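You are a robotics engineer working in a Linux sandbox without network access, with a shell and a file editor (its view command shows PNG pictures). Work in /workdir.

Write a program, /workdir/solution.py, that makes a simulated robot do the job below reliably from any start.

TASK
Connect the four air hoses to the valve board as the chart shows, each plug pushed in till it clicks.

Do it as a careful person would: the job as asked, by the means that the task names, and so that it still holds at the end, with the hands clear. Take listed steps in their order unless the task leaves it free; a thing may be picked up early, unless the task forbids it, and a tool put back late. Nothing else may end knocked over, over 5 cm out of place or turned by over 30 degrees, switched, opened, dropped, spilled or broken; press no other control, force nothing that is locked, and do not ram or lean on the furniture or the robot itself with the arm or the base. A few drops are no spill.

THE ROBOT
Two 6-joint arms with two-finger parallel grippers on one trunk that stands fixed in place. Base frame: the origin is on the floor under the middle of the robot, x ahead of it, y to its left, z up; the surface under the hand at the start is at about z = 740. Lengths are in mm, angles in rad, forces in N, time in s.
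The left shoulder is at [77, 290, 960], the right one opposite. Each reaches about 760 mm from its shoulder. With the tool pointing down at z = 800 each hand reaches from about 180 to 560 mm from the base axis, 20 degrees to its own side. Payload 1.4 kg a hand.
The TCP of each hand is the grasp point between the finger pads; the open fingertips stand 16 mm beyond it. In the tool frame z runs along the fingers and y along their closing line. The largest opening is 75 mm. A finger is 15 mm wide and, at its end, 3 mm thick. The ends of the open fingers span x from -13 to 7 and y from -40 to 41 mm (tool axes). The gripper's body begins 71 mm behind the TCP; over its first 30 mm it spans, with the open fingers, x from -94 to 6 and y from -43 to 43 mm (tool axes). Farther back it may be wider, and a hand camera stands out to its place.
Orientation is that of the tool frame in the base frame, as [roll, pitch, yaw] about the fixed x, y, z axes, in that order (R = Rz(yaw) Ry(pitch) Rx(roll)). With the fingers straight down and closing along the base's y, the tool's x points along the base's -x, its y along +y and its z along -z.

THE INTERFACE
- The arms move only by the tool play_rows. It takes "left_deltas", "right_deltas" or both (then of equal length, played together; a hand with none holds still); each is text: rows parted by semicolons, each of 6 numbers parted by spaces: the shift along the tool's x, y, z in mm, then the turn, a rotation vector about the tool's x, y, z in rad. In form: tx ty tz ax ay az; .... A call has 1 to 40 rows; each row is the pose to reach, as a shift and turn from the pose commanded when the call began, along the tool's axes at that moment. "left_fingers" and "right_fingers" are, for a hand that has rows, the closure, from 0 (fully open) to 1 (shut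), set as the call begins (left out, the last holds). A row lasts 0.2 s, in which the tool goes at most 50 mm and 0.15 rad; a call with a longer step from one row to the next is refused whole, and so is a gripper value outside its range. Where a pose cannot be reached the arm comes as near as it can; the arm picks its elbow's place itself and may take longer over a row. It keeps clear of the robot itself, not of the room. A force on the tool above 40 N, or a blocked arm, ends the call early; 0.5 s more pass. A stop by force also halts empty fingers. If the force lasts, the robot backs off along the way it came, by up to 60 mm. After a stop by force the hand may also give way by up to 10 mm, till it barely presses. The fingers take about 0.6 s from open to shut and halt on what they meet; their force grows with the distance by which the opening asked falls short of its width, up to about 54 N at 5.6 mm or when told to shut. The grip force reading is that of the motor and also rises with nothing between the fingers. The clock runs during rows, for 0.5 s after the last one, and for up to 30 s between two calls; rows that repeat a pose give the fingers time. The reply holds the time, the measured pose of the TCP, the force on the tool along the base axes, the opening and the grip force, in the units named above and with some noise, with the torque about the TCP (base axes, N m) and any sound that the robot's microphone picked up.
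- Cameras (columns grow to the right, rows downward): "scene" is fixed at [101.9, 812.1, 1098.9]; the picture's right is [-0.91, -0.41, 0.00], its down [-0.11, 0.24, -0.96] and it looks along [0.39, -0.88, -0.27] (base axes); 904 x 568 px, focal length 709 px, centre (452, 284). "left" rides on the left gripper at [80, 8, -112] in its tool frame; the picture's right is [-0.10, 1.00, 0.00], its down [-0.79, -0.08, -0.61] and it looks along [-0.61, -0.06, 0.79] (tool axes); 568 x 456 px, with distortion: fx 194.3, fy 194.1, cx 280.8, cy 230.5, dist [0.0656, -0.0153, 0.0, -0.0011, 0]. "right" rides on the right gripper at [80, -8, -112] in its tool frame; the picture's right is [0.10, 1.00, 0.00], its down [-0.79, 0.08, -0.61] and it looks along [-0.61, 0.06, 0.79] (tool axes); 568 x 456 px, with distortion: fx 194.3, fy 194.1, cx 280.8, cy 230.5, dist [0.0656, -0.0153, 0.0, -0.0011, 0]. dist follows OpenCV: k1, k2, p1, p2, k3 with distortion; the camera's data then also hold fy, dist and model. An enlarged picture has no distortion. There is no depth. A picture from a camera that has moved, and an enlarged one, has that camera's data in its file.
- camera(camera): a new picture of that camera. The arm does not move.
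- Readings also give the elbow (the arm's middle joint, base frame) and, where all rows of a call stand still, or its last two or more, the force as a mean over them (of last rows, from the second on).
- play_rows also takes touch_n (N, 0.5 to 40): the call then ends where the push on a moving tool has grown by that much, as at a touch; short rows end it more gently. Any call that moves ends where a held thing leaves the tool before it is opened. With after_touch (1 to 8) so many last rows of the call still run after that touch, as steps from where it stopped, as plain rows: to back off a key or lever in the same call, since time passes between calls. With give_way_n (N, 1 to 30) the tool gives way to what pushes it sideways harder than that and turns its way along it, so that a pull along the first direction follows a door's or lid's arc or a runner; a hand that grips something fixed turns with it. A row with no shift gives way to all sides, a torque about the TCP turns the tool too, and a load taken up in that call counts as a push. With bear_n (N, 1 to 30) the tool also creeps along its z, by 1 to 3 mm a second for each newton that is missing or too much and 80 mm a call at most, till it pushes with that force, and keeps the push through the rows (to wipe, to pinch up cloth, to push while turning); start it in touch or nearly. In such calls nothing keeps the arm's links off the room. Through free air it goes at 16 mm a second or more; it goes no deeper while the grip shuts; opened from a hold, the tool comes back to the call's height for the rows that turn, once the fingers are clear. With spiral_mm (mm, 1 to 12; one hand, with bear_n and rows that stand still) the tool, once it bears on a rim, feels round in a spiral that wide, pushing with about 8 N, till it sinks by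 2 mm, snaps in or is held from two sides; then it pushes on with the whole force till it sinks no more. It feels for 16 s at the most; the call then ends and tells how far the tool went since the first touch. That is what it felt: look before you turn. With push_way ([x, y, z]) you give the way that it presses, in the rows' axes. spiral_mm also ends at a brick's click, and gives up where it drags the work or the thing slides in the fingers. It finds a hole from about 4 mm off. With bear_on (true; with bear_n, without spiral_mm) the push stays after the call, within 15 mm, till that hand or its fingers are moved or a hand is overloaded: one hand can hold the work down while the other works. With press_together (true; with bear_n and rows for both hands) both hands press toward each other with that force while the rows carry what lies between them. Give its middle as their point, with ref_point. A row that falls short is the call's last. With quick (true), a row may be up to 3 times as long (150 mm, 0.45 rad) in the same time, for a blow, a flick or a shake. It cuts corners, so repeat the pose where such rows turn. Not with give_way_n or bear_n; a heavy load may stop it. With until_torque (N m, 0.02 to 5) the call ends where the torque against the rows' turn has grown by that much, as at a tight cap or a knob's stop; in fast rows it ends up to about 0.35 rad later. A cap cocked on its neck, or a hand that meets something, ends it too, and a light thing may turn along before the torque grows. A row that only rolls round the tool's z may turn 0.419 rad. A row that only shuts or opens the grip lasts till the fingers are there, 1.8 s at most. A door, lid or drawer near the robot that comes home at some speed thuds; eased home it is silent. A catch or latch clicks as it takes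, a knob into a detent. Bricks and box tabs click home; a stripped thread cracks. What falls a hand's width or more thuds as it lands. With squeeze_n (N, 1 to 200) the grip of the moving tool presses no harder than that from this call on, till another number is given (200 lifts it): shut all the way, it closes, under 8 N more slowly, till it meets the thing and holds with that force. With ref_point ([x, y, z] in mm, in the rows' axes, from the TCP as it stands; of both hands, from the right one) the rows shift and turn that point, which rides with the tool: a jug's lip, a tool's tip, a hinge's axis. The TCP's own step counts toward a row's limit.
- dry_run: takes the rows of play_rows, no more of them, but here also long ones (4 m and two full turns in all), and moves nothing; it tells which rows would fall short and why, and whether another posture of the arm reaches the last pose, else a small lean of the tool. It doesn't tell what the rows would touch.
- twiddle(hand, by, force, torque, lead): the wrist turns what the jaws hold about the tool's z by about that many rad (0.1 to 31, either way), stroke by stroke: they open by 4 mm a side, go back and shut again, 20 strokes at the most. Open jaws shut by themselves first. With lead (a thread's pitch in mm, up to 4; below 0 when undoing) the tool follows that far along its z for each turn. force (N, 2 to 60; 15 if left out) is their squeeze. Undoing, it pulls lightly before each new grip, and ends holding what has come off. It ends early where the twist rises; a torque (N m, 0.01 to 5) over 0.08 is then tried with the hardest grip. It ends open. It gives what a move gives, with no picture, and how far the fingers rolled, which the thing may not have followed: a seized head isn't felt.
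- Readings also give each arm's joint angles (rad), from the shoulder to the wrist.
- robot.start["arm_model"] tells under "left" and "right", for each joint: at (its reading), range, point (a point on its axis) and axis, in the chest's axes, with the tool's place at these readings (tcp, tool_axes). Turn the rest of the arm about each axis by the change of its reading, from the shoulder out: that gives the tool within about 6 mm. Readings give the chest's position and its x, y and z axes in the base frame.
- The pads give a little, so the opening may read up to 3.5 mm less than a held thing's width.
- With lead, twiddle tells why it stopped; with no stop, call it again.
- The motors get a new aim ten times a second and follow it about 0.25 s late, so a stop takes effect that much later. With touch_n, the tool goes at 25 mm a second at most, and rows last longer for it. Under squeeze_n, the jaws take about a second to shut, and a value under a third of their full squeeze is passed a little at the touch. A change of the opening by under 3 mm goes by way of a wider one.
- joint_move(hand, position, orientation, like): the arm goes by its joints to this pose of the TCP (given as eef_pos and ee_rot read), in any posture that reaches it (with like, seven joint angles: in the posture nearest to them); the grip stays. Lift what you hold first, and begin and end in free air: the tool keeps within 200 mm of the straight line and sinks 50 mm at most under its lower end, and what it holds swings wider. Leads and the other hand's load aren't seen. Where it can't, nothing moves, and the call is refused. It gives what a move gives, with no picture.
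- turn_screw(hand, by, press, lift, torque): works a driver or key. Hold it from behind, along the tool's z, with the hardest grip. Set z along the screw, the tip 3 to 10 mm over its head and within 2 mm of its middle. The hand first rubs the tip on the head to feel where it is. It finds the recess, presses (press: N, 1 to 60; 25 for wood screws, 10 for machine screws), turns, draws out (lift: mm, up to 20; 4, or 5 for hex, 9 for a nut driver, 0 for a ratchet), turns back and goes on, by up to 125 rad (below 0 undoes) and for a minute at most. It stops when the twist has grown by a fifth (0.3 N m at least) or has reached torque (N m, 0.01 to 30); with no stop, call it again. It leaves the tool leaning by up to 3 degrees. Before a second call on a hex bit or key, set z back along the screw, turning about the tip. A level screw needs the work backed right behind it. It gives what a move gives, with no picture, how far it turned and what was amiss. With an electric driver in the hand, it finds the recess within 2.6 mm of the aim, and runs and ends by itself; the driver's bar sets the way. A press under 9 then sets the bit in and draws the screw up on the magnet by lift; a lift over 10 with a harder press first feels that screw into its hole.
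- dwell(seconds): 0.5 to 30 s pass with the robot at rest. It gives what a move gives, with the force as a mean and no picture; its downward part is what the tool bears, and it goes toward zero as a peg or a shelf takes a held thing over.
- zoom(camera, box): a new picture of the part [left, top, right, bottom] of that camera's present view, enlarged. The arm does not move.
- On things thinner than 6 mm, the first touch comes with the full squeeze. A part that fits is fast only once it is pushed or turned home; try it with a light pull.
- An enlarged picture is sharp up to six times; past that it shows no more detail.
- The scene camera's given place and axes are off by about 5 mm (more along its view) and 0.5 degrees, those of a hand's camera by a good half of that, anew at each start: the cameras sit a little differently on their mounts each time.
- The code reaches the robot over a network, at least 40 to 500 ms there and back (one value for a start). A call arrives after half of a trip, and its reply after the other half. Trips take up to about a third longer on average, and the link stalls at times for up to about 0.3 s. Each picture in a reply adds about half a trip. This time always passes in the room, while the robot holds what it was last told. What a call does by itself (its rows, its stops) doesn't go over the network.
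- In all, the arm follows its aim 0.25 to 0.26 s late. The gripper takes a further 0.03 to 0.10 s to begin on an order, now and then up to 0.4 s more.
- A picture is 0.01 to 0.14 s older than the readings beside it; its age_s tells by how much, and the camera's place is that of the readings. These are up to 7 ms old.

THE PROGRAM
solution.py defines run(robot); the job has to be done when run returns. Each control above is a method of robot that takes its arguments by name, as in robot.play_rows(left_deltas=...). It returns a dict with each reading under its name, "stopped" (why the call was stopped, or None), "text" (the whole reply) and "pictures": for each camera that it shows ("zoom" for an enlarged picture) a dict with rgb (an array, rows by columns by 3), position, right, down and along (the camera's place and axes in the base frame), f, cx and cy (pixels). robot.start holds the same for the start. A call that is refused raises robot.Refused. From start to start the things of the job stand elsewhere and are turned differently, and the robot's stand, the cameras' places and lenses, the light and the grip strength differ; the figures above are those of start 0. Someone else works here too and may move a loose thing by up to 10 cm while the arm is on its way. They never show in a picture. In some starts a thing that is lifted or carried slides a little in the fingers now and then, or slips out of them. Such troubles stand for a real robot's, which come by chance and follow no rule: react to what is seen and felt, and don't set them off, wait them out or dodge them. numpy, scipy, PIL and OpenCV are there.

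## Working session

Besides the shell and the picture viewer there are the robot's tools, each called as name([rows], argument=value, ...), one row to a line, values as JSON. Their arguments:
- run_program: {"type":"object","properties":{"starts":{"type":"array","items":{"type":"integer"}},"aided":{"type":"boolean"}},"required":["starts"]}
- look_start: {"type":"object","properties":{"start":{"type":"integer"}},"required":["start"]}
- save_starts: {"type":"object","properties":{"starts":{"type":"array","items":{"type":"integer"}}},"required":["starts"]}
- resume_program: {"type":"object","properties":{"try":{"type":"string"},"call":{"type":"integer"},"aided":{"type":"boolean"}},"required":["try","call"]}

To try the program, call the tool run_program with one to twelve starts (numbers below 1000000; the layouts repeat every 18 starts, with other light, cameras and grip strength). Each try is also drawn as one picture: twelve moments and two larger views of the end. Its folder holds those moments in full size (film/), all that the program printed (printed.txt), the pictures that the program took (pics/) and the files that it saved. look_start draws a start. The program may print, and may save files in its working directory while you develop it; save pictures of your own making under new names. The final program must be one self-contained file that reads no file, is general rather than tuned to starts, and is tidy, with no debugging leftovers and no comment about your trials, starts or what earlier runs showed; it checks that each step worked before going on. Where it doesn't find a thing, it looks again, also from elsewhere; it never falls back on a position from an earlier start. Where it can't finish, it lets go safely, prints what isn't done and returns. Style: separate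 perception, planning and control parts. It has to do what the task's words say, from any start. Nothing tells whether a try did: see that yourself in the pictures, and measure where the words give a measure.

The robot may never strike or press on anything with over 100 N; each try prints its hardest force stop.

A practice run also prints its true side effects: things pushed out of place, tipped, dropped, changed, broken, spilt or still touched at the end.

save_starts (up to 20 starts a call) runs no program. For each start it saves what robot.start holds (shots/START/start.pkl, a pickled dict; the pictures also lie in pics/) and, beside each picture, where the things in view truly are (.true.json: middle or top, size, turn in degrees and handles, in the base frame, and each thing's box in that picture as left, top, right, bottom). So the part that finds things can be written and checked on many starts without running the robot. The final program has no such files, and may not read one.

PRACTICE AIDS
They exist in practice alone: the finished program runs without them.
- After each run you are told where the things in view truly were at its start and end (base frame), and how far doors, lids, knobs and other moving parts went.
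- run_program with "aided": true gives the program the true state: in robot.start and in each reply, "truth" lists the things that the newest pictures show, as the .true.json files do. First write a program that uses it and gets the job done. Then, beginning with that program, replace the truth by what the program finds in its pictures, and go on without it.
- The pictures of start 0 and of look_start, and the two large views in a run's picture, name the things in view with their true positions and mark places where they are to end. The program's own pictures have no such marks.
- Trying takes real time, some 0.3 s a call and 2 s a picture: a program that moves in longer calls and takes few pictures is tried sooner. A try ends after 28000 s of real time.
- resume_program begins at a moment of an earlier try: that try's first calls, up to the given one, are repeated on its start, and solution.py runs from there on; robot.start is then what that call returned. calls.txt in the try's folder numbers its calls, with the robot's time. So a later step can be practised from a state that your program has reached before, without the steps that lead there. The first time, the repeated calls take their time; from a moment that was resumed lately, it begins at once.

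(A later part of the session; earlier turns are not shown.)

```bash
cd /workdir; ls; ls dev; wc -l dev/*.py; cat dev/build.sh
```

```text
__pycache__
dev
pics
runs
shots
solution.py
start0
tmp
a_head.py
b_view.py
base.py
build.sh
c_board.py
ctl0.py
d2_sense.py
d_plug.py
dbg.py
e1.py
e2.py
e3.py
e_arm.py
fit1.py
fit2.py
g_plan.py
geo1.py
geo2.py
geo3.py
geo4.py
glyph.py
h_arm.py
i_job.py
ld.py
mont.py
p1.py
p2.py
p3.py
p4.py
p5.py
pc.py
pr.py
reach.py
rec.py
show.py
t_ba.py
t_board.py
t_cal.py
t_plug.py
tr.py
v1.py
v2.py
v3.py
v4.py
v5.py
x1.py
x2.py
z_dbg.py
z_res.py
   142 dev/a_head.py
    77 dev/b_view.py
    43 dev/base.py
   203 dev/c_board.py
    51 dev/ctl0.py
   130 dev/d2_sense.py
   153 dev/d_plug.py
    12 dev/dbg.py
    23 dev/e1.py
    15 dev/e2.py
    29 dev/e3.py
   141 dev/e_arm.py
    17 dev/fit1.py
    13 dev/fit2.py
   197 dev/g_plan.py
    21 dev/geo1.py
    30 dev/geo2.py
    24 dev/geo3.py
    15 dev/geo4.py
    28 dev/glyph.py
   153 dev/h_arm.py
   293 dev/i_job.py
    37 dev/ld.py
    21 dev/mont.py
    46 dev/p1.py
    11 dev/p2.py
    57 dev/p3.py
     9 dev/p4.py
    11 dev/p5.py
    23 dev/pc.py
    18 dev/pr.py
    23 dev/reach.py
    17 dev/rec.py
    11 dev/show.py
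    67 dev/t_ba.py
    28 dev/t_board.py
    32 dev/t_cal.py
    21 dev/t_plug.py
    14 dev/tr.py
    13 dev/v1.py
    11 dev/v2.py
    18 dev/v3.py
     8 dev/v4.py
    33 dev/v5.py
    21 dev/x1.py
    35 dev/x2.py
    53 dev/z_dbg.py
    23 dev/z_res.py
  2471 total
#!/bin/bash
cd /workdir/dev
M="a_head.py b_view.py c_board.py d_plug.py d2_sense.py e_arm.py g_plan.py h_arm.py i_job.py"
if [ "$1" = final ]; then cat $M | grep -v '^ *DBG(' > ../solution.py; else cat $M z_dbg.py $@ > ../solution.py; fi
python3 -m pyflakes ../solution.py 2>/dev/null | grep -v DBG; python3 -m py_compile ../solution.py
```

```bash
cd /workdir/dev; cat a_head.py b_view.py c_board.py
```

```text
"""Connect the four air hoses to the valve board as its chart shows.

Everything is worked out in the board's frame: the origin lies on the table under the middle of the row of
ports, x points into the board, y to the left and z up.  Lengths are in mm, angles in rad, forces in N.
"""
import itertools
from dataclasses import dataclass, field

import cv2
import numpy as np
from scipy import ndimage
from scipy.optimize import least_squares
from scipy.spatial.transform import Rotation

# ======================================================================================================
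# The parts and the hand
# ======================================================================================================
HANDS = ("left", "right")
COLOURS = ("red", "yellow", "green", "blue")
TABLE_Z = 740.0

PORT_NAMES = ("C1", "C2", "1A", "1B", "2A", "2B", "L1", "L2")
PORT_Y = np.array([196.0, 144.0, 75.0, 25.0, -25.0, -75.0, -144.0, -196.0])
PORT_Z = 45.0
RING_RADII = (5.0, 9.9)
PLATE_FRONT, PLATE_TOP, PLATE_HALF = -4.0, 8.0, 216.0
BLOCK_TOP = 84.0
BLOCK_SPANS = ((-212.0, -180.0), (-160.0, -128.0), (-98.0, 98.0), (128.0, 160.0), (180.0, 212.0))

# The lettering over the ports: pen strokes of each sign, and for each port the two signs' left ends,
# their base line over the port and their size.
STROKES = {
    "1": ([(1.1, 10), (5, 12.2), (5, 1)], [(1, 1), (8.3, 1)]),
    "2": ([(1.4, 9.9), (2.5, 11.5), (4.9, 12.1), (7.1, 11.5), (8.1, 9.6), (7, 7.4), (2.5, 3.4), (1.2, 1), (8.4, 1)],),
    "A": ([(1.4, 1), (6.4, 12), (11.5, 1)], [(3.2, 4.1), (9.6, 4.1)]),
    "B": ([(8, 6.8), (10.6, 5.2), (10.7, 2.5), (8.2, 1), (1.3, 1), (1.3, 12), (7.8, 12), (10, 11), (10.1, 9), (8, 6.9),
           (1.3, 6.8)],),
    "C": ([(11.2, 9.9), (9.4, 11.6), (6.6, 12.1), (3.6, 11.3), (1.8, 9), (1.3, 6.5), (1.8, 4), (3.6, 1.7), (6.6, 0.9),
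           (9.4, 1.4), (11.3, 3.4)],),
    "L": ([(1.4, 12), (1.4, 1), (9.2, 1)],),
}
LETTERING = ((-11.9, 2.4, 20.6, 1.0), (-11.9, 2.2, 20.6, 1.0), (-11.7, -1.2, 20.7, 1.0), (-11.6, -0.6, 20.6, 1.0),
             (-11.9, -1.2, 20.6, 1.0), (-12.0, -0.5, 20.5, 1.0), (-10.9, 1.6, 20.1, 1.07), (-10.7, 1.0, 20.1, 1.07))
LABEL_RISE, LABEL_FRONT = 27.0, -0.25

# A plug along its own x, from the middle of its coloured body.
BODY_HALF, NUT_END, PIN_END, COLLAR_END = 10.85, 18.3, 31.3, -19.5
HEX_FLAT, HEX_CORNER = 7.25, 8.37
PIN_TIP, SEATED_DEPTH = np.array([PIN_END, 0, 0]), 12.5
HOSE_SPAN = 290.0  # from a port to the other plug of its hose, when the hose is drawn out

# The hand in the tool's frame: for each depth along the fingers, how far a finger reaches along -x and how thick it is.
FINGER_DEPTHS = (-71.0, -54.0, -40.0, -16.0, 0.0, 16.0)
FINGER_FRONTS = (-94.0, -75.0, -48.0, -27.0, -15.0, -4.0)
FINGER_THICKNESS = (29.0, 22.0, 16.0, 6.6, 4.5, 2.5)
FINGER_TIP = np.array([7.0, 0.0, 16.0])
CAMERA_MIDDLE, CAMERA_HALF = np.array([86.0, 0.0, -120.0]), np.array([15.0, 22.0, 15.0])
FULL_GAP = 75.0


# ======================================================================================================
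# Geometry
# ======================================================================================================
def turn(vector):
    return cv2.Rodrigues(np.asarray(vector, float))[0]


def turn_of(matrix):
    return Rotation.from_matrix(matrix).as_rotvec()


def apply(matrix, vector):
    return (matrix @ vector[..., None])[..., 0]


def unit(vector):
    return vector / np.linalg.norm(vector)


def wrap(angle):
    return (angle + np.pi) % (2 * np.pi) - np.pi


@dataclass
class Pose:
    """A rigid frame, or a row of them: its origin p and its axes, the columns of R."""
    p: np.ndarray
    R: np.ndarray

    def __matmul__(self, other):
        return Pose(self.p + apply(self.R, other.p), self.R @ other.R)

    def __call__(self, points):
        return np.asarray(points, float) @ np.swapaxes(self.R, -1, -2) + self.p

    def __getitem__(self, index):
        return Pose(self.p[index], self.R[index])

    def inverse(self):
        back = np.swapaxes(self.R, -1, -2)
        return Pose(-apply(back, self.p), back)

    def moved(self, shift):
        return Pose(self.p + shift, self.R)

    def changed(self, step):
        """Shifted by step[:3] and turned about its origin by step[3:], both along the outer axes."""
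        return Pose(self.p + step[:3], turn(step[3:]) @ self.R)

    def step_to(self, other):
        return np.concatenate([other.p - self.p, turn_of(other.R @ np.swapaxes(self.R, -1, -2))], -1)

    @property
    def heading(self):
        return np.arctan2(self.R[..., 1, 0], self.R[..., 0, 0])

    def levelled(self):
        return flat_pose(*self.p, self.heading)


def stack(poses):
    return Pose(np.array([pose.p for pose in poses]), np.array([pose.R for pose in poses]))


def flat_pose(x, y, z, heading):
    return Pose(np.array([x, y, z], float), turn([0, 0, heading]))


def port_point(port):
    return np.array([0.0, PORT_Y[port], PORT_Z])


def plug_at_port(port, depth):
    """A plug in line with a port, its pin's tip `depth` beyond the mouth."""
    return flat_pose(depth - PIN_END, PORT_Y[port], PORT_Z, 0)


def tool_pose(point, heading, lean):
    """Fingers down with the camera behind them, their tips swung forward, towards `heading`, by `lean`."""
    return Pose(np.array(point, float), turn([0, 0, heading]) @ turn([0, np.pi - lean, 0]))


# ======================================================================================================
# Perception: pictures
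# ======================================================================================================
@dataclass
class View:
    """A picture without distortion and the pose of its camera (x right, y down, z ahead)."""
    rgb: np.ndarray
    camera: Pose
    f: float
    centre: np.ndarray

    def seen_from(self, camera):
        return View(self.rgb, camera, self.f, self.centre)

    def pixels(self, points):
        local = (np.asarray(points, float) - self.camera.p) @ self.camera.R
        depth = np.where(local[..., 2:] > 1.0, local[..., 2:], 1e-3)
        return local[..., :2] / depth * self.f + self.centre

    def rays(self, pixels):
        flat = (np.asarray(pixels, float) - self.centre) / self.f
        return np.concatenate([flat, np.ones_like(flat[..., :1])], -1) @ self.camera.R.T

    def on_plane(self, pixels, axis, level):
        rays = self.rays(pixels)
        return self.camera.p + rays * ((level - self.camera.p[axis]) / rays[..., axis:axis + 1])

    def shows(self, pixels, margin=1.0):
        size = np.array(self.rgb.shape[1::-1]) - 1
        return ((pixels >= margin) & (pixels <= size - margin)).all(-1)


def sample(image, pixels, outside=0.0):
    pixels = np.clip(pixels, -1e4, 1e4).astype(np.float32)
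    return cv2.remap(image, pixels[..., 0], pixels[..., 1], cv2.INTER_LINEAR, borderValue=(outside,) * 4)


def goldness(rgb):
    rgb = rgb.astype(np.float32)
    return (0.5 * (rgb[..., 0] + rgb[..., 1]) - rgb[..., 2]) / (rgb.sum(-1) + 30)


def brightness(rgb):
    return np.log(rgb.astype(np.float32).mean(-1) + 20)


def peak_offset(before, at, after):
    """Where, between three samples, the parabola through them has its top."""
    bend = np.minimum(before - 2 * at + after, -1e-9)
    return np.clip(0.5 * (before - after) / bend, -1, 1)


def fit(residuals, start, prior_mean, prior_weight, steps, scale=1.5, rounds=8):
    """Robust Gauss-Newton with a Gaussian prior; `residuals` are in standard deviations.

    Returns the solution, its information matrix and its residuals.
    """
    x = np.array(start, float)
    for _ in range(rounds):
        r = residuals(x)
        jacobian = np.stack([(residuals(x + step) - r) / step.sum() for step in np.diag(steps)], 1)
        weighted = jacobian.T / (1 + (r / scale) ** 2)
        information = weighted @ jacobian + prior_weight
        change = -np.linalg.solve(information, weighted @ r + prior_weight @ (x - prior_mean))
        x += change
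        if np.all(np.abs(change) < steps):
            break
    return x, information, residuals(x)


def prior(*sigmas):
    return np.diag(1 / np.square(np.hstack(sigmas)))


POSE_STEPS = np.array([1e-2, 1e-2, 1e-2, 1e-4, 1e-4, 1e-4])


# ======================================================================================================
# Perception: the camera's pose from the board
# ======================================================================================================
@dataclass
class Mark:
    """A flat pattern on the board's face."""
    port: int
    ring: bool
    point: np.ndarray
    pattern: np.ndarray


MARK_SCALE = 2.5


def draw_mark(width, height, paint):
    fine = 8
    canvas = np.zeros((int(height * MARK_SCALE) * fine, int(width * MARK_SCALE) * fine), np.uint8)
    scale = MARK_SCALE * fine

    def place(points):
        return np.rint(np.array(points) * [scale, -scale] + (np.array(canvas.shape[::-1]) - 1) / 2).astype(np.int32)

    paint(canvas, place, scale)
    small = cv2.resize(canvas, None, fx=1 / fine, fy=1 / fine, interpolation=cv2.INTER_AREA)
    return cv2.GaussianBlur(small.astype(np.float32) / 255, (0, 0), 0.9)


def board_marks():
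    def ring(canvas, place, scale):
        across, up = np.meshgrid(*(np.arange(n) - (n - 1) / 2 for n in canvas.shape[::-1]))
        radius = np.hypot(across, up) / scale
        canvas[(radius > RING_RADII[0]) & (radius < RING_RADII[1])] = 255

    def label(port):
        def paint(canvas, place, scale):
            *lefts, base, size = LETTERING[port]
            canvas[:] = 255
            for sign, left in zip(PORT_NAMES[port], lefts):
                lines = [place(np.array(line) * size + [left, base - LABEL_RISE]) for line in STROKES[sign]]
                cv2.polylines(canvas, lines, False, 0, int(2.4 * size * scale))
        return paint

    marks = []
    for port, y in enumerate(PORT_Y):
        marks.append(Mark(port, True, np.array([0, y, PORT_Z]), draw_mark(25, 25, ring)))
        marks.append(Mark(port, False, np.array([LABEL_FRONT, y, PORT_Z + LABEL_RISE]), draw_mark(28, 17, label(port))))
    return marks


MARKS = board_marks()


def face_grid(point, shape, margin):
    """Points of the board's face around `point`, as a picture of `shape` with `margin` more pixels all round."""
    down, across = (np.arange(-margin, n + margin) - (n - 1) / 2 for n in shape)
    y, z = np.meshgrid(point[1] - across / MARK_SCALE, point[2] - down / MARK_SCALE)
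    return np.stack([np.full_like(y, point[0]), y, z], -1)


def mark_scores(view, layers, mark, reach):
    """How well the mark matches when shifted over the face by up to `reach`; None if it is out of the picture."""
    margin = int(reach * MARK_SCALE)
    pixels = view.pixels(face_grid(mark.point, mark.pattern.shape, margin))
    shown = view.shows(pixels)
    if not (shown[margin:-margin, margin:-margin].all() if reach < 6 else shown.mean() > 0.3):
        return None
    layer = layers[mark.ring]
    patch = sample(layer, pixels, float(layer.mean()))
    patch += np.resize(np.float32([0.004, -0.004, 0.0]), patch.shape)
    return cv2.matchTemplate(patch, mark.pattern, cv2.TM_CCOEFF_NORMED)


def best_shift(scores):
    """The best score and its shift on the face, as a vector of the board's frame."""
    row, column = np.unravel_index(scores[1:-1, 1:-1].argmax(), np.array(scores.shape) - 2)
    around = scores[row:row + 3, column:column + 3]
    middle = (scores.shape[0] - 3) / 2
    shift = np.array([0, middle - column - peak_offset(*around[1]), middle - row - peak_offset(*around[:, 1])])
    return (around[1, 1] if around[1, 1] >= around.max() else 0.0), shift / MARK_SCALE


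def match_marks(view, layers, marks, reach, least):
    found = []
    for mark in marks:
        scores = mark_scores(view, layers, mark, reach)
        if scores is not None:
            score, shift = best_shift(scores)
            if score > least:
                found.append((mark, view.pixels(mark.point + shift)))
    return found


def match_edges(view, light, reach):
    """Points of the dark plate's foot and of the blocks' feet, with the pixels where these edges are seen."""
    along = np.arange(-206.0, 207.0, 8.0)
    on_block = [y for y in along if any(low + 5 < y < high - 5 for low, high in BLOCK_SPANS)]
    points = np.array([(PLATE_FRONT, y, -0.5) for y in along] + [(0.0, y, PLATE_TOP) for y in on_block])
    sign = np.r_[-np.ones(len(along)), np.ones(len(on_block))]
    rise = np.arange(-reach - 1, reach + 1.01, 0.25)
    pixels = view.pixels(points[:, None] + rise[:, None] * [0, 0, 1])
    profile = ndimage.gaussian_filter1d(np.exp(sample(light, pixels)), 1.5, axis=1)
    slope = (profile[:, 2:] - profile[:, :-2]) * sign[:, None]
    rows, top = np.arange(len(points)), slope[:, 1:-1].argmax(1) + 1
    bright, dark = (profile[rows, np.clip(top + 1 + side * 6 * sign.astype(int), 0, len(rise) - 1)] for side in (1, -1))
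    good = view.shows(pixels).all(1) & (bright > 1.5 * dark) & (top > 2) & (top < len(rise) - 5)
    seen = rise[top + 1] + 0.25 * peak_offset(slope[rows, top - 1], slope[rows, top], slope[rows, top + 1])
    return points[good], view.pixels(points + seen[:, None] * [0, 0, 1])[good]


def solve_camera(view, guess, spread, found, edges=None):
    """The camera pose that explains the matches best, held loosely to `guess`."""
    points, pixels = np.array([mark.point for mark, _ in found]), np.array([pixel for _, pixel in found])
    noise = 0.15 + 0.1 * view.f / np.linalg.norm(points - view.camera.p, axis=1, keepdims=True)

    def residuals(step):
        trial = view.seen_from(guess.changed(step))
        errors = ((trial.pixels(points) - pixels) / noise).ravel()
        if edges is None or not len(edges[0]):
            return errors
        rays = trial.rays(edges[1])
        height = trial.camera.p[2] + rays[:, 2] * (edges[0][:, 0] - trial.camera.p[0]) / rays[:, 0]
        return np.r_[errors, (height - edges[0][:, 2]) / 0.6]

    weight = prior([spread[0]] * 3, [spread[1]] * 3)
    step = fit(residuals, guess.step_to(view.camera), np.zeros(6), weight, POSE_STEPS, 12.0, 4)[0]
    step, information, errors = fit(residuals, step, np.zeros(6), weight, POSE_STEPS)
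    agree = np.abs(errors[:2 * len(found)]).reshape(-1, 2).max(1) < 4
    return view.seen_from(guess.changed(step)), information - weight, [f for f, ok in zip(found, agree) if ok]


@dataclass
class Fix:
    """A view whose camera was placed by the board's marks."""
    view: View
    information: np.ndarray
    marks: list


def track_board(view, spread=(8.0, 0.04), plugged=(), reach=24.0):
    """Correct a view's camera pose, which is good to about `spread`, by the board; None if too little shows."""
    layers = {True: goldness(view.rgb), False: brightness(view.rgb)}
    marks = [mark for mark in MARKS if not (mark.ring and mark.port in plugged)]
    guess = view.camera
    maps = [scores for scores in (mark_scores(view, layers, mark, reach) for mark in marks) if scores is not None]
    if len(maps) < 3:
        return None
    votes = sum(cv2.blur(cv2.dilate(np.clip(scores - 0.45, 0, 1), np.ones((9, 9))), (7, 7)) for scores in maps)
    view = view.seen_from(guess.moved(-best_shift(votes)[1]))
    for window, least, with_edges in ((5.5, 0.68, False), (4.0, 0.68, True), (2.0, 0.75, True)):
        found = match_marks(view, layers, marks, window, least)
        if len(found) < 3:
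            return None
        edges = match_edges(view, layers[False], window) if with_edges else None
        view, information, found = solve_camera(view, guess, spread, found, edges)
    ports = {mark.port for mark, _ in found}
    if len(found) < 3 or len(ports) < 2 or sum(not mark.ring for mark, _ in found) < 2:
        return None
    return Fix(view, information, found)


def ring_pixels(rgb):
    """The middles of all golden rings in a picture."""
    gold = cv2.GaussianBlur(goldness(rgb), (0, 0), 0.7)
    middles = []
    for level in np.arange(0.06, 0.26, 0.02):
        outlines, tree = cv2.findContours((gold > level).astype(np.uint8), cv2.RETR_CCOMP, cv2.CHAIN_APPROX_NONE)
        for outline, (_, _, child, parent) in zip(outlines, [] if tree is None else tree[0]):
            if parent >= 0 or child < 0 or len(outline) < 24:
                continue
            middle, (short, long), _ = cv2.fitEllipse(outline)
            oval = abs(cv2.contourArea(outline) / (np.pi * short * long / 4 + 1e-9) - 1) < 0.06 and short > 0.4 * long
            if oval and all(np.hypot(*np.subtract(middle, other)) > 6 for other in middles):
                middles.append(middle)
    return np.array(middles).reshape(-1, 2)


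def find_board(view):
    """Place a camera by the board from nothing but its height over the table and its rough tilt."""
    pixels = ring_pixels(view.rgb)
    pixels = pixels[view.rays(pixels)[:, 2] < -0.05]
    spots = view.on_plane(pixels, 2, PORT_Z) @ [1, 1j, 0]
    guesses = []
    for (i, j), (a, b) in itertools.product(itertools.permutations(range(len(spots)), 2),
                                            itertools.combinations(range(len(PORT_Y)), 2)):
        scale = (spots[i] - spots[j]) / (1j * (PORT_Y[a] - PORT_Y[b]))
        if b - a < 3 or not 0.65 < abs(scale) < 1.6 or abs(np.angle(scale)) > 1.0:
            continue
        origin = spots[i] - scale * 1j * PORT_Y[a]
        gaps = np.abs((origin + scale * 1j * PORT_Y)[:, None] - spots) / abs(scale)
        hits = gaps.min(1) < 10
        if hits.sum() >= 4:
            guesses.append((gaps.min(1)[hits].mean() / 10 - hits.sum(), origin, scale, hits, gaps.argmin(1)))
    for _, origin, scale, hits, nearest in sorted(guesses, key=lambda guess: guess[0])[:6]:
        camera = flat_pose(origin.real, origin.imag, 0, np.angle(scale)).inverse() @ view.camera
        found = [(MARKS[2 * port], pixels[nearest[port]]) for port in np.flatnonzero(hits)]
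        rough = solve_camera(view.seen_from(camera), camera, (40.0, 0.05), found)[0]
        fix = track_board(rough, (20.0, 0.08), reach=8.0)
        if fix is not None and len(fix.marks) >= 9:
            return fix
    return None
```

```bash
cd /workdir/dev; cat d_plug.py d2_sense.py e_arm.py
```

```text
# ======================================================================================================
# Perception: plugs and hoses
# ======================================================================================================
def table_tint(view):
    """The table's colour in this picture, scaled to a mean of one."""
    x, y = np.meshgrid(np.arange(-190.0, -30.0, 4.0), np.arange(-220.0, 220.0, 4.0))
    pixels = view.pixels(np.stack([x, y, np.zeros_like(x)], -1))
    colours = sample(view.rgb, pixels)[view.shows(pixels)].astype(float)
    tint = np.median(colours[colours.sum(1) >= np.median(colours.sum(1))], axis=0)
    return tint / tint.mean()


class Colours:
    """How strongly each pixel shows each hose colour, with the table taken as grey."""

    def __init__(self, rgb, tint):
        balanced = cv2.GaussianBlur(rgb.astype(np.float32), (0, 0), 0.7) / tint.astype(np.float32)
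        r, g, b = np.moveaxis(balanced, -1, 0)
        self.light = balanced.mean(-1)
        self.strength = {"red": r - np.maximum(g, b), "green": g - np.maximum(r, b), "blue": b - r,
                         "yellow": np.minimum(r, g) - b}
        top = balanced.max(-1) + 12
        self.black = top < 12 + 0.3 * np.percentile(self.light, 80)
        self.mask = {"red": self.strength["red"] > 0.38 * top,
                     "green": (self.strength["green"] > 0.14 * top) & (g - r > 0.3 * top),
                     "blue": (self.strength["blue"] > 0.38 * top) & (b > 1.1 * g),
                     "yellow": (self.strength["yellow"] > 0.33 * top) & (r > 0.95 * g)}


HEXAGON = HEX_CORNER * np.array([[0, np.cos(a), np.sin(a)] for a in np.radians(np.arange(0, 360, 60))])
FACE_NORMALS = (HEXAGON + np.roll(HEXAGON, -1, 0)) / (2 * HEX_FLAT)


def body_edges(eye):
    """Points on the edges of a plug's coloured body that show from `eye` (both in the plug's frame).

    Returns the points, the edges' directions, a point of a face inside each, and whether it is an outline.
    """
    back, front = HEXAGON - [BODY_HALF, 0, 0], HEXAGON + [BODY_HALF, 0, 0]
    side_shows, back_shows = FACE_NORMALS @ eye > HEX_FLAT + 0.03 * np.linalg.norm(eye), eye[0] < -BODY_HALF - 5
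    edges = []
    for i in range(6):
        j, face = (i + 1) % 6, FACE_NORMALS[i] * HEX_FLAT
        if side_shows[i]:
            edges.append((front[i], front[j], face, True))
        if side_shows[i] or back_shows:
            edges.append((back[i], back[j], face if side_shows[i] else [-BODY_HALF, 0, 0], side_shows[i] != back_shows))
        if side_shows[i] or side_shows[j]:
            edges.append((back[j], front[j], FACE_NORMALS[i if side_shows[i] else j] * HEX_FLAT,
                          side_shows[i] != side_shows[j]))
    rows = [(a + (b - a) * t, unit(b - a), inside, outline) for a, b, inside, outline in edges
            for t in np.linspace(0.16, 0.84, 8 if abs(b - a)[0] > 1 else 5)]
    return tuple(np.array(column) for column in zip(*rows))


def match_body(view, colours, colour, plug, reach, creases):
    """Where the picture shows the edges of a plug that lies within `reach` of the pose `plug`."""
    points, ways, insides, outline = body_edges(plug.inverse()(view.camera.p))
    pixels = view.pixels(plug(points))
    along = view.pixels(plug(points + ways)) - pixels
    normals = along[:, ::-1] * [1, -1] / np.linalg.norm(along, axis=1, keepdims=True)
    normals *= np.sign(((pixels - view.pixels(plug(insides))) * normals).sum(1, keepdims=True))
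    scale = view.f / np.linalg.norm(plug.p - view.camera.p)
    side = int(np.clip(np.rint(0.9 * scale), 3, 6)) * 2
    offsets = 0.5 * np.arange(-side - int(2 * reach * scale) - 2, side + int(2 * reach * scale) + 3)
    lines = pixels[:, None] + offsets[:, None] * normals[:, None]
    rows, inner = np.arange(len(points)), slice(side, -side)
    strength, light, mask = (ndimage.gaussian_filter1d(sample(layer, lines), 1.2, axis=1) for layer in
                             (colours.strength[colour], np.log(colours.light + 10), colours.mask[colour] * np.float32(1)))
    before, after = mask[:, :-2 * side], mask[:, 2 * side:]
    slope = np.where(outline[:, None], -np.gradient(strength, axis=1), np.abs(np.gradient(light, axis=1)))[:, inner]
    border = (before > 0.6) & (strength[:, 2 * side:] < 0.6 * strength[:, :-2 * side])
    fits = np.where(outline[:, None], border, creases & (before > 0.6) & (after > 0.6) & (slope > 0.008))
    top = np.where(fits, slope, 0)[:, 1:-1].argmax(1) + 1
    good = (fits[rows, top] & (slope[rows, top] >= np.maximum(slope[rows, top - 1], slope[rows, top + 1]))
            & view.shows(pixels, 4))
    offset = offsets[inner][top] + 0.5 * peak_offset(slope[rows, top - 1], slope[rows, top], slope[rows, top + 1])
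    seen = pixels + offset[:, None] * normals
    return points[good], seen[good], normals[good], outline[good], outline.sum()


def fit_plug(view, colours, colour, guess, spread, start=None, reaches=(3.0, 2.0, 1.2, 0.8)):
    """Fit the coloured body to the picture; `spread` holds the guess's sigmas along and about its own axes.

    Returns the plug's pose and the share of its outline that the picture bears out.
    """
    def posed(step):
        return guess @ Pose(step[:3], turn([0, *step[4:]]) @ turn([step[3], 0, 0]))

    step = np.zeros(6) if start is None else start
    noise = 0.3 + 0.1 * view.f / np.linalg.norm(guess.p - view.camera.p)
    share = 0.0
    for reach in reaches:
        points, seen, normals, outline, count = match_body(view, colours, colour, posed(step), reach, reach < 1.5)
        if outline.sum() < 10:
            return guess, 0.0
        step, _, errors = fit(lambda s: ((view.pixels(posed(s)(points)) - seen) * normals).sum(1) / noise, step,
                              np.zeros(6), 3 * prior(spread), POSE_STEPS, max(1.5, 2.5 * reach), 5)
        share = (np.abs(errors[outline]) < 2).sum() / count
    return posed(step), share


def plug_likeness(view, mask, plugs):
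    """How well the coloured pixels fit each of the poses: body and collar coloured, nut and flanks not."""
    body = np.array([(x, y, 0) for x in (-7, 0, 7) for y in (-5, 0, 5)])
    collar = np.array([(-15, 0, 0), (-18, 0, 0), (-22, 0, 0), (-26, 0, 0)])
    nut = np.array([(19, -4, 0), (19, 4, 0), (24, 0, 0), (29, 0, 0)])
    flanks = np.array([(x, side * y, 0) for x, y in ((-21, 7), (-25, 7), (-4, 14), (5, 14)) for side in (-1, 1)])
    points = np.concatenate([body, collar, nut, flanks])
    weights = np.concatenate([np.full(len(part), weight / len(part)) for part, weight in
                              ((body, 0.5), (collar, 0.5), (nut, -0.5), (flanks, -0.6))])
    pixels = view.pixels(np.array([plug(points) for plug in plugs]))
    return sample(mask.astype(np.float32), pixels) @ weights


@dataclass
class Plug:
    colour: str
    pose: Pose
    quality: float


def table_grid(low, high, step, z):
    x, y = np.meshgrid(np.arange(low[0], high[0], step), np.arange(low[1], high[1], step), indexing="ij")
    return np.stack([x, y, np.full_like(x, z)], -1)


LYING_SPREAD = (6.0, 6.0, 1.0, 0.15, 0.08, 0.4)


def lying_plugs(view, colours, colour, low, high, spread=LYING_SPREAD):
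    """The plugs of a colour that lie on the table between the corners `low` and `high`, the surest first."""
    grid = table_grid(low, high, 1.0, HEX_FLAT)
    mask = colours.mask[colour]
    depth = cv2.distanceTransform(sample(mask.astype(np.uint8), view.pixels(grid)), cv2.DIST_L2, 5)
    blobs, count = ndimage.label(depth > 5.0)
    plugs = []
    for blob in range(1, count + 1):
        spots = grid[blobs == blob]
        if len(spots) > 900:
            continue
        tries = [flat_pose(*(spots.mean(0) + [dx, dy, 0]), heading) for dx in (-3, 0, 3) for dy in (-3, 0, 3)
                 for heading in np.radians(np.arange(0, 360, 7.5))]
        likeness = plug_likeness(view, mask, tries)
        if likeness.max() < 0.55:
            continue
        pose, share = fit_plug(view, colours, colour, tries[likeness.argmax()], spread)
        likeness = plug_likeness(view, mask, [pose])[0]
        if share > 0.4 and likeness > 0.55:
            plugs.append(Plug(colour, pose, share * likeness))
    return sorted(plugs, key=lambda plug: -plug.quality)


def seated_silhouette(view, port):
    return silhouette(view, plug_at_port(port, SEATED_DEPTH))


def silhouette(view, plug):
    """The pixels that a plug's body and collar cover, with a little room round them."""
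    corners = np.concatenate([1.25 * HEXAGON + [x, 0, 0] for x in (-BODY_HALF - 2, NUT_END)] +
                             [0.7 * HEXAGON + [COLLAR_END - 2, 0, 0]])
    pixels = np.clip(view.pixels(plug(corners)), -5000, 5000).astype(np.int32)
    return cv2.fillConvexPoly(np.zeros(view.rgb.shape[:2], np.uint8), cv2.convexHull(pixels), 1) > 0


@dataclass
class Sight:
    view: View
    colours: Colours


@dataclass
class Table:
    """What a round of pictures shows of the table."""
    sights: list
    plugs: list = field(default_factory=list)

    def cluttered(self, points, plug):
        """Which points lie in something coloured other than `plug`: all pictures that show them have to agree."""
        points = np.reshape(points, (-1, 1, 3))
        points = np.pad(points, ((0, -len(points) % 64), (0, 0), (0, 0)), "edge").reshape(-1, 64, 3), len(points)
        points, count = points
        agreed, seen = np.ones((len(COLOURS), *points.shape[:2]), bool), np.zeros(points.shape[:2], bool)
        for sight in self.sights:
            view, pixels = sight.view, sight.view.pixels(points)
            hidden = silhouette(view, plug.pose) | sight.colours.black
            shown = view.shows(pixels) & (sample(hidden.astype(np.uint8), pixels) == 0)
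            room = 2 * int(1.2 * view.f / np.linalg.norm(plug.pose.p - view.camera.p) + 0.5) + 1
            for row, colour in enumerate(COLOURS):
                mask = cv2.dilate(sight.colours.mask[colour].astype(np.uint8), np.ones((room, room), np.uint8))
                agreed[row] &= ~shown | (sample(mask, pixels) > 0)
            seen |= shown
        return (agreed.any(0) & seen).ravel()[:count]


TABLE_CORNERS = ((-265.0, -420.0), (40.0, 460.0))


def find_plugs(sights, colour, seated, count):
    """The `count` surest loose plugs of a colour, from all pictures together."""
    found = []
    for sight in sights:
        for plug in lying_plugs(sight.view, sight.colours, colour, *TABLE_CORNERS):
            at_port = sight.view.on_plane(sight.view.pixels(plug.pose.p), 2, PORT_Z)
            taken = any(np.linalg.norm(at_port - plug_at_port(port, SEATED_DEPTH).p) < 14 for port in seated)
            on_board = plug.pose.p[0] > PLATE_FRONT and plug.pose.p[1] < PLATE_HALF
            if not taken and not on_board:
                found.append(plug)
    plugs = []
    for plug in sorted(found, key=lambda plug: -plug.quality):
        same = [other for other in plugs if np.linalg.norm(other.pose.p - plug.pose.p) < 14]
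        if same:
            same[0].quality += plug.quality
        else:
            plugs.append(plug)
    return sorted(plugs, key=lambda plug: -plug.quality)[:count]


def refit_plug(sight, colour, guess, spread, starts):
    """The best fit of a plug from several starts about `guess`, with the share of its outline that was found."""
    fits = [fit_plug(sight.view, sight.colours, colour, guess, spread, np.array(start, float)) for start in starts]
    return Plug(colour, *max(fits, key=lambda result: result[1]))


def locate_port(view, port):
    """Where the picture shows a port's mouth, from the edge of its golden ring; None if too little of it shows."""
    gold, blue = goldness(view.rgb), view.rgb[..., 2].astype(np.float32)
    angles = np.radians(np.arange(-20, 201, 4))
    spokes = np.stack([np.zeros_like(angles), np.cos(angles), np.sin(angles)], 1)
    middle, rows = port_point(port), np.arange(len(angles))
    for reach in (5.0, 2.5, 1.0):
        radii = RING_RADII[1] + np.arange(-reach - 1, reach + 1.01, 0.1)
        pixels = view.pixels(middle + spokes[:, None] * radii[:, None])
        golds, blues = (ndimage.gaussian_filter1d(sample(layer, pixels), 2, axis=1) for layer in (gold, blue))
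        rim = (golds[:, :-20] > 0.12) & (golds[:, 20:] < 0.5 * golds[:, :-20]) & (blues[:, 20:] > 1.5 * blues[:, :-20])
        drop = np.where(rim, golds[:, 8:-12] - golds[:, 12:-8], 0)[:, ::-1]
        strong = (drop >= ndimage.maximum_filter1d(drop, 15, axis=1)) & (drop > 0.5 * drop.max(1, keepdims=True))
        good = strong.any(1) & view.shows(pixels).all(1)
        if good.sum() < 14:
            return None
        edge = (middle + spokes * radii[10:-10][::-1][strong.argmax(1), None])[good]
        shift, _, errors = fit(lambda s: (np.linalg.norm(edge - middle - [0, *s], axis=1) - RING_RADII[1]) / 0.15,
                               np.zeros(2), np.zeros(2), prior([4.0, 4.0]), POSE_STEPS[:2], 2 * reach)
        middle = middle + [0, *shift]
    return middle if (np.abs(errors) < 2).sum() >= 14 else None


# ======================================================================================================
# Perception: the chart
# ======================================================================================================
def chart_dots(view, colours):
    """The chart's black dots as (pixel, colour of the line that hangs from it), in the upright picture."""
    light = colours.light[::-1, ::-1]
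    masks = np.array([colours.mask[colour][::-1, ::-1] for colour in COLOURS])
    dark = (light < 0.5 * cv2.morphologyEx(light, cv2.MORPH_CLOSE, np.ones((31, 31), np.uint8))) & ~masks.any(0)
    depth = cv2.distanceTransform(dark.astype(np.uint8), cv2.DIST_L2, 5)
    blobs, count = ndimage.label((depth > 2.7) & (depth >= 0.8 * ndimage.maximum_filter(depth, 9)))
    dots = []
    for blob, box in enumerate(ndimage.find_objects(blobs), 1):
        rows, columns = np.nonzero(blobs[box] == blob)
        row, column = int(box[0].start + rows.mean()), int(box[1].start + columns.mean())
        radius = depth[box].max()
        below = masks[:, row + int(1.3 * radius):row + int(4 * radius), max(column - int(radius), 0):column + int(radius) + 1]
        if np.ptp(rows) < 2 * radius and np.ptp(columns) < 2 * radius and below.size:
            lengths = below.any(2).mean(1)
            if lengths.max() > 0.6:
                dots.append((np.array([column, row]), COLOURS[lengths.argmax()]))
    return dots


def read_chart(view, colours):
    """The hose colour for each port, from the chart's row of dots, which runs as the ports do; None if unclear."""
    dots = sorted(chart_dots(view, colours), key=lambda dot: dot[0][0])
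    for (first, _), (last, _) in itertools.combinations(dots, 2):
        if last[0] - first[0] < 100:
            continue
        across = unit((last - first)[::-1] * [1.0, -1.0])
        row = [colour for pixel, colour in dots if abs((pixel - first) @ across) < 4]
        if sorted(row) == sorted(COLOURS * 2):
            return row
    return None


# ======================================================================================================
# The arm's model
# ======================================================================================================
JOINTS = [0, 1, 3, 4, 5, 6]
ELBOW, WRIST_YAW = 2, 4
STIFFNESS = np.array([80.0, 80.0, 80.0, 10.0, 10.0, 10.0]) * 1000
FRICTION = np.array([7.8, 7.0, 16.0, 14.0, 12.0, 11.5]) / 1000
FRICTION_UNDER_LOAD = np.array([0, 1.8, 0, 0, 0, 0]) / 1000
FRICTION_BIAS = np.array([-0.5, -2.5, -3.5, 0, 0, 0]) / 1000
LEVER = np.array([1, 1, 1, 200, 200, 200.0])


def read_pose(readings, hand):
    return Pose(np.array(readings[hand + "_eef_pos"], float),
                Rotation.from_euler("xyz", readings[hand + "_ee_rot"]).as_matrix())


def frame(position, axes):
    return Pose(np.array(position, float), Rotation.from_matrix(np.array(axes, float).T).as_matrix())


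def camera_pose(picture):
    return frame(picture["position"], [picture["right"], picture["down"], picture["along"]])


class Chain:
    """One arm's joints as the robot describes them, in the base frame."""

    def __init__(self, start, hand):
        model, chest = start["arm_model"][hand], frame(start["chest position"], start["chest axes"])
        self.zero, self.limits = np.array(model["at"])[JOINTS], np.array(model["range"])[JOINTS]
        self.points = chest(np.array(model["point"])[JOINTS])
        self.axes = np.array([unit(chest.R @ axis) for axis in np.array(model["axis"])[JOINTS]])
        self.skews = np.cross(np.eye(3), self.axes[:, None])
        self.tool_at_zero = chest @ frame(model["tcp"], model["tool_axes"])

    def links(self, q):
        """The tool's pose, and each joint's axis and a point on it; q may hold many postures."""
        angles = (q - self.zero)[..., None, None]
        turns = np.eye(3) + np.sin(angles) * self.skews + (1 - np.cos(angles)) * (self.skews @ self.skews)
        shifts = self.points - apply(turns, self.points)
        poses = list(itertools.accumulate((Pose(shifts[..., i, :], turns[..., i, :, :]) for i in range(6)),
                                          Pose.__matmul__))
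        R, p = np.stack([pose.R for pose in poses], -3), np.stack([pose.p for pose in poses], -2)
        return poses[-1] @ self.tool_at_zero, apply(R, self.axes), apply(R, self.points) + p

    def tool(self, q):
        return self.links(q)[0]

    def jacobian(self, q, point=(0, 0, 0)):
        tool, axes, points = self.links(q)
        return np.vstack([np.cross(axes, tool(point) - points).T, axes.T])

    def gravity(self, q):
        """The weight's torque at each joint in N m, from rough masses of the links."""
        tool, axes, points = self.links(q)
        centres = np.stack([points[..., 0, :], points[..., 1:3, :].mean(-2), points[..., 2:4, :].mean(-2),
                            points[..., 4, :], points[..., 5, :], tool([-35.0, 0, -95])], -2)
        carried = np.triu(np.ones((6, 6))) * [0, 1.4, 1.0, 0.45, 0.4, 0.7]
        moments = carried @ centres - carried.sum(1, keepdims=True) * points
        return (axes * np.cross(moments, [0, 0, -9.81e-3])).sum(-1)

    def solve(self, pose, q, low=-np.inf, high=np.inf):
        """The posture near q and within the bounds that comes nearest to `pose`, and by how many mm it misses."""
        q = np.broadcast_to(q, pose.p.shape[:-1] + (6,))
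        for _ in range(25):
            tool, axes, points = self.links(q)
            miss = tool.step_to(pose) * LEVER
            slopes = np.concatenate([np.cross(axes, tool.p[..., None, :] - points), axes], -1) * LEVER
            normal = slopes @ np.swapaxes(slopes, -1, -2) + 30 * np.eye(6)
            change = np.linalg.solve(normal, apply(slopes, miss)[..., None])[..., 0]
            change *= np.minimum(1, 0.5 / (np.abs(change).max(-1, keepdims=True) + 1e-9))
            before, q = q, np.clip(q + change, low, high)
            if np.abs(q - before).max() < 1e-4:
                break
        return q, np.linalg.norm(miss, axis=-1)

    def friction(self, q):
        """By how much each joint stays behind its aim after moving down, and after moving up."""
        band = FRICTION + FRICTION_UNDER_LOAD * np.abs(self.gravity(q))
        return np.array([-band, band]) + FRICTION_BIAS


class Calibration:
    """Where the tool and its camera truly are in the board's frame at given joint readings.

    It is learnt from pictures of the board: the joints' offsets, their sag and backlash under the arm's weight,
    the camera's seat and the board's place.
    """
    OFFSET, SAG, LASH, SEAT, BOARD = (slice(i, i + 6) for i in range(0, 30, 6))
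    MEAN = np.r_[np.zeros(24), 475.0, 0.0, TABLE_Z, np.zeros(3)]
    SIGMA = np.r_[0.015, 0.015, 0.015, 0.05, 0.05, 0.05, 1e-4, 0.002, 0.002, 0.01, 0.01, 0.01, 1e-4, 1e-3, 1e-3,
                  0.004, 0.004, 0.004, 2.5, 2.5, 4.0, 0.006, 0.006, 0.006, 100, 100, 6, 0.01, 0.01, 0.3]
    SCATTER = np.array([0.35, 0.35, 0.35, 0.002, 0.002, 0.002])

    def __init__(self, chain, mount):
        self.chain, self.mount = chain, mount
        self.values = self.MEAN.copy()
        self.sightings = []

    def joints(self, q, values, torque=None):
        torque = self.chain.gravity(q) if torque is None else torque
        return q + values[self.OFFSET] + values[self.SAG] * torque + values[self.LASH] * np.tanh(torque / 0.1)

    def board(self, values=None):
        place = (self.values if values is None else values)[self.BOARD]
        return Pose(place[:3], turn(place[3:]))

    def seat(self, values=None):
        error = (self.values if values is None else values)[self.SEAT]
        return self.mount @ Pose(error[:3], turn(error[3:]))

    def tool(self, q):
        return self.board().inverse() @ self.chain.tool(self.joints(q, self.values))

    def camera(self, q):
        return self.tool(q) @ self.seat()

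    def solve(self, pose, q, margin=0.035):
        """The joint readings near q that bring the tool nearest to `pose`, and by how many mm it misses."""
        low, high = self.chain.limits.T + [[margin], [-margin]]
        for _ in range(2):
            error = self.joints(q, self.values) - q
            true, miss = self.chain.solve(self.board() @ pose, q + error, low + error, high + error)
            q = true - error
        return q, miss

    def learn(self, q, fix):
        spread = np.linalg.inv(fix.information + prior([300.0] * 3, [1.0] * 3)) + np.diag(self.SCATTER ** 2)
        self.sightings.append((q, fix.view.camera.p, fix.view.camera.R, np.linalg.cholesky(np.linalg.inv(spread)).T))
        q, p, R, weights = (np.array(column) for column in zip(*self.sightings))
        torque = self.chain.gravity(q)

        def residuals(values):
            cameras = self.board(values).inverse() @ self.chain.tool(self.joints(q, values, torque)) @ self.seat(values)
            return apply(weights, Pose(p, R).step_to(cameras)).ravel()

        for scale in ((1e3, 3.0) if len(q) < 6 else (3.0,)):
            self.values = fit(residuals, self.values, self.MEAN, prior(self.SIGMA), self.SIGMA * 2e-3, scale, 6)[0]
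```

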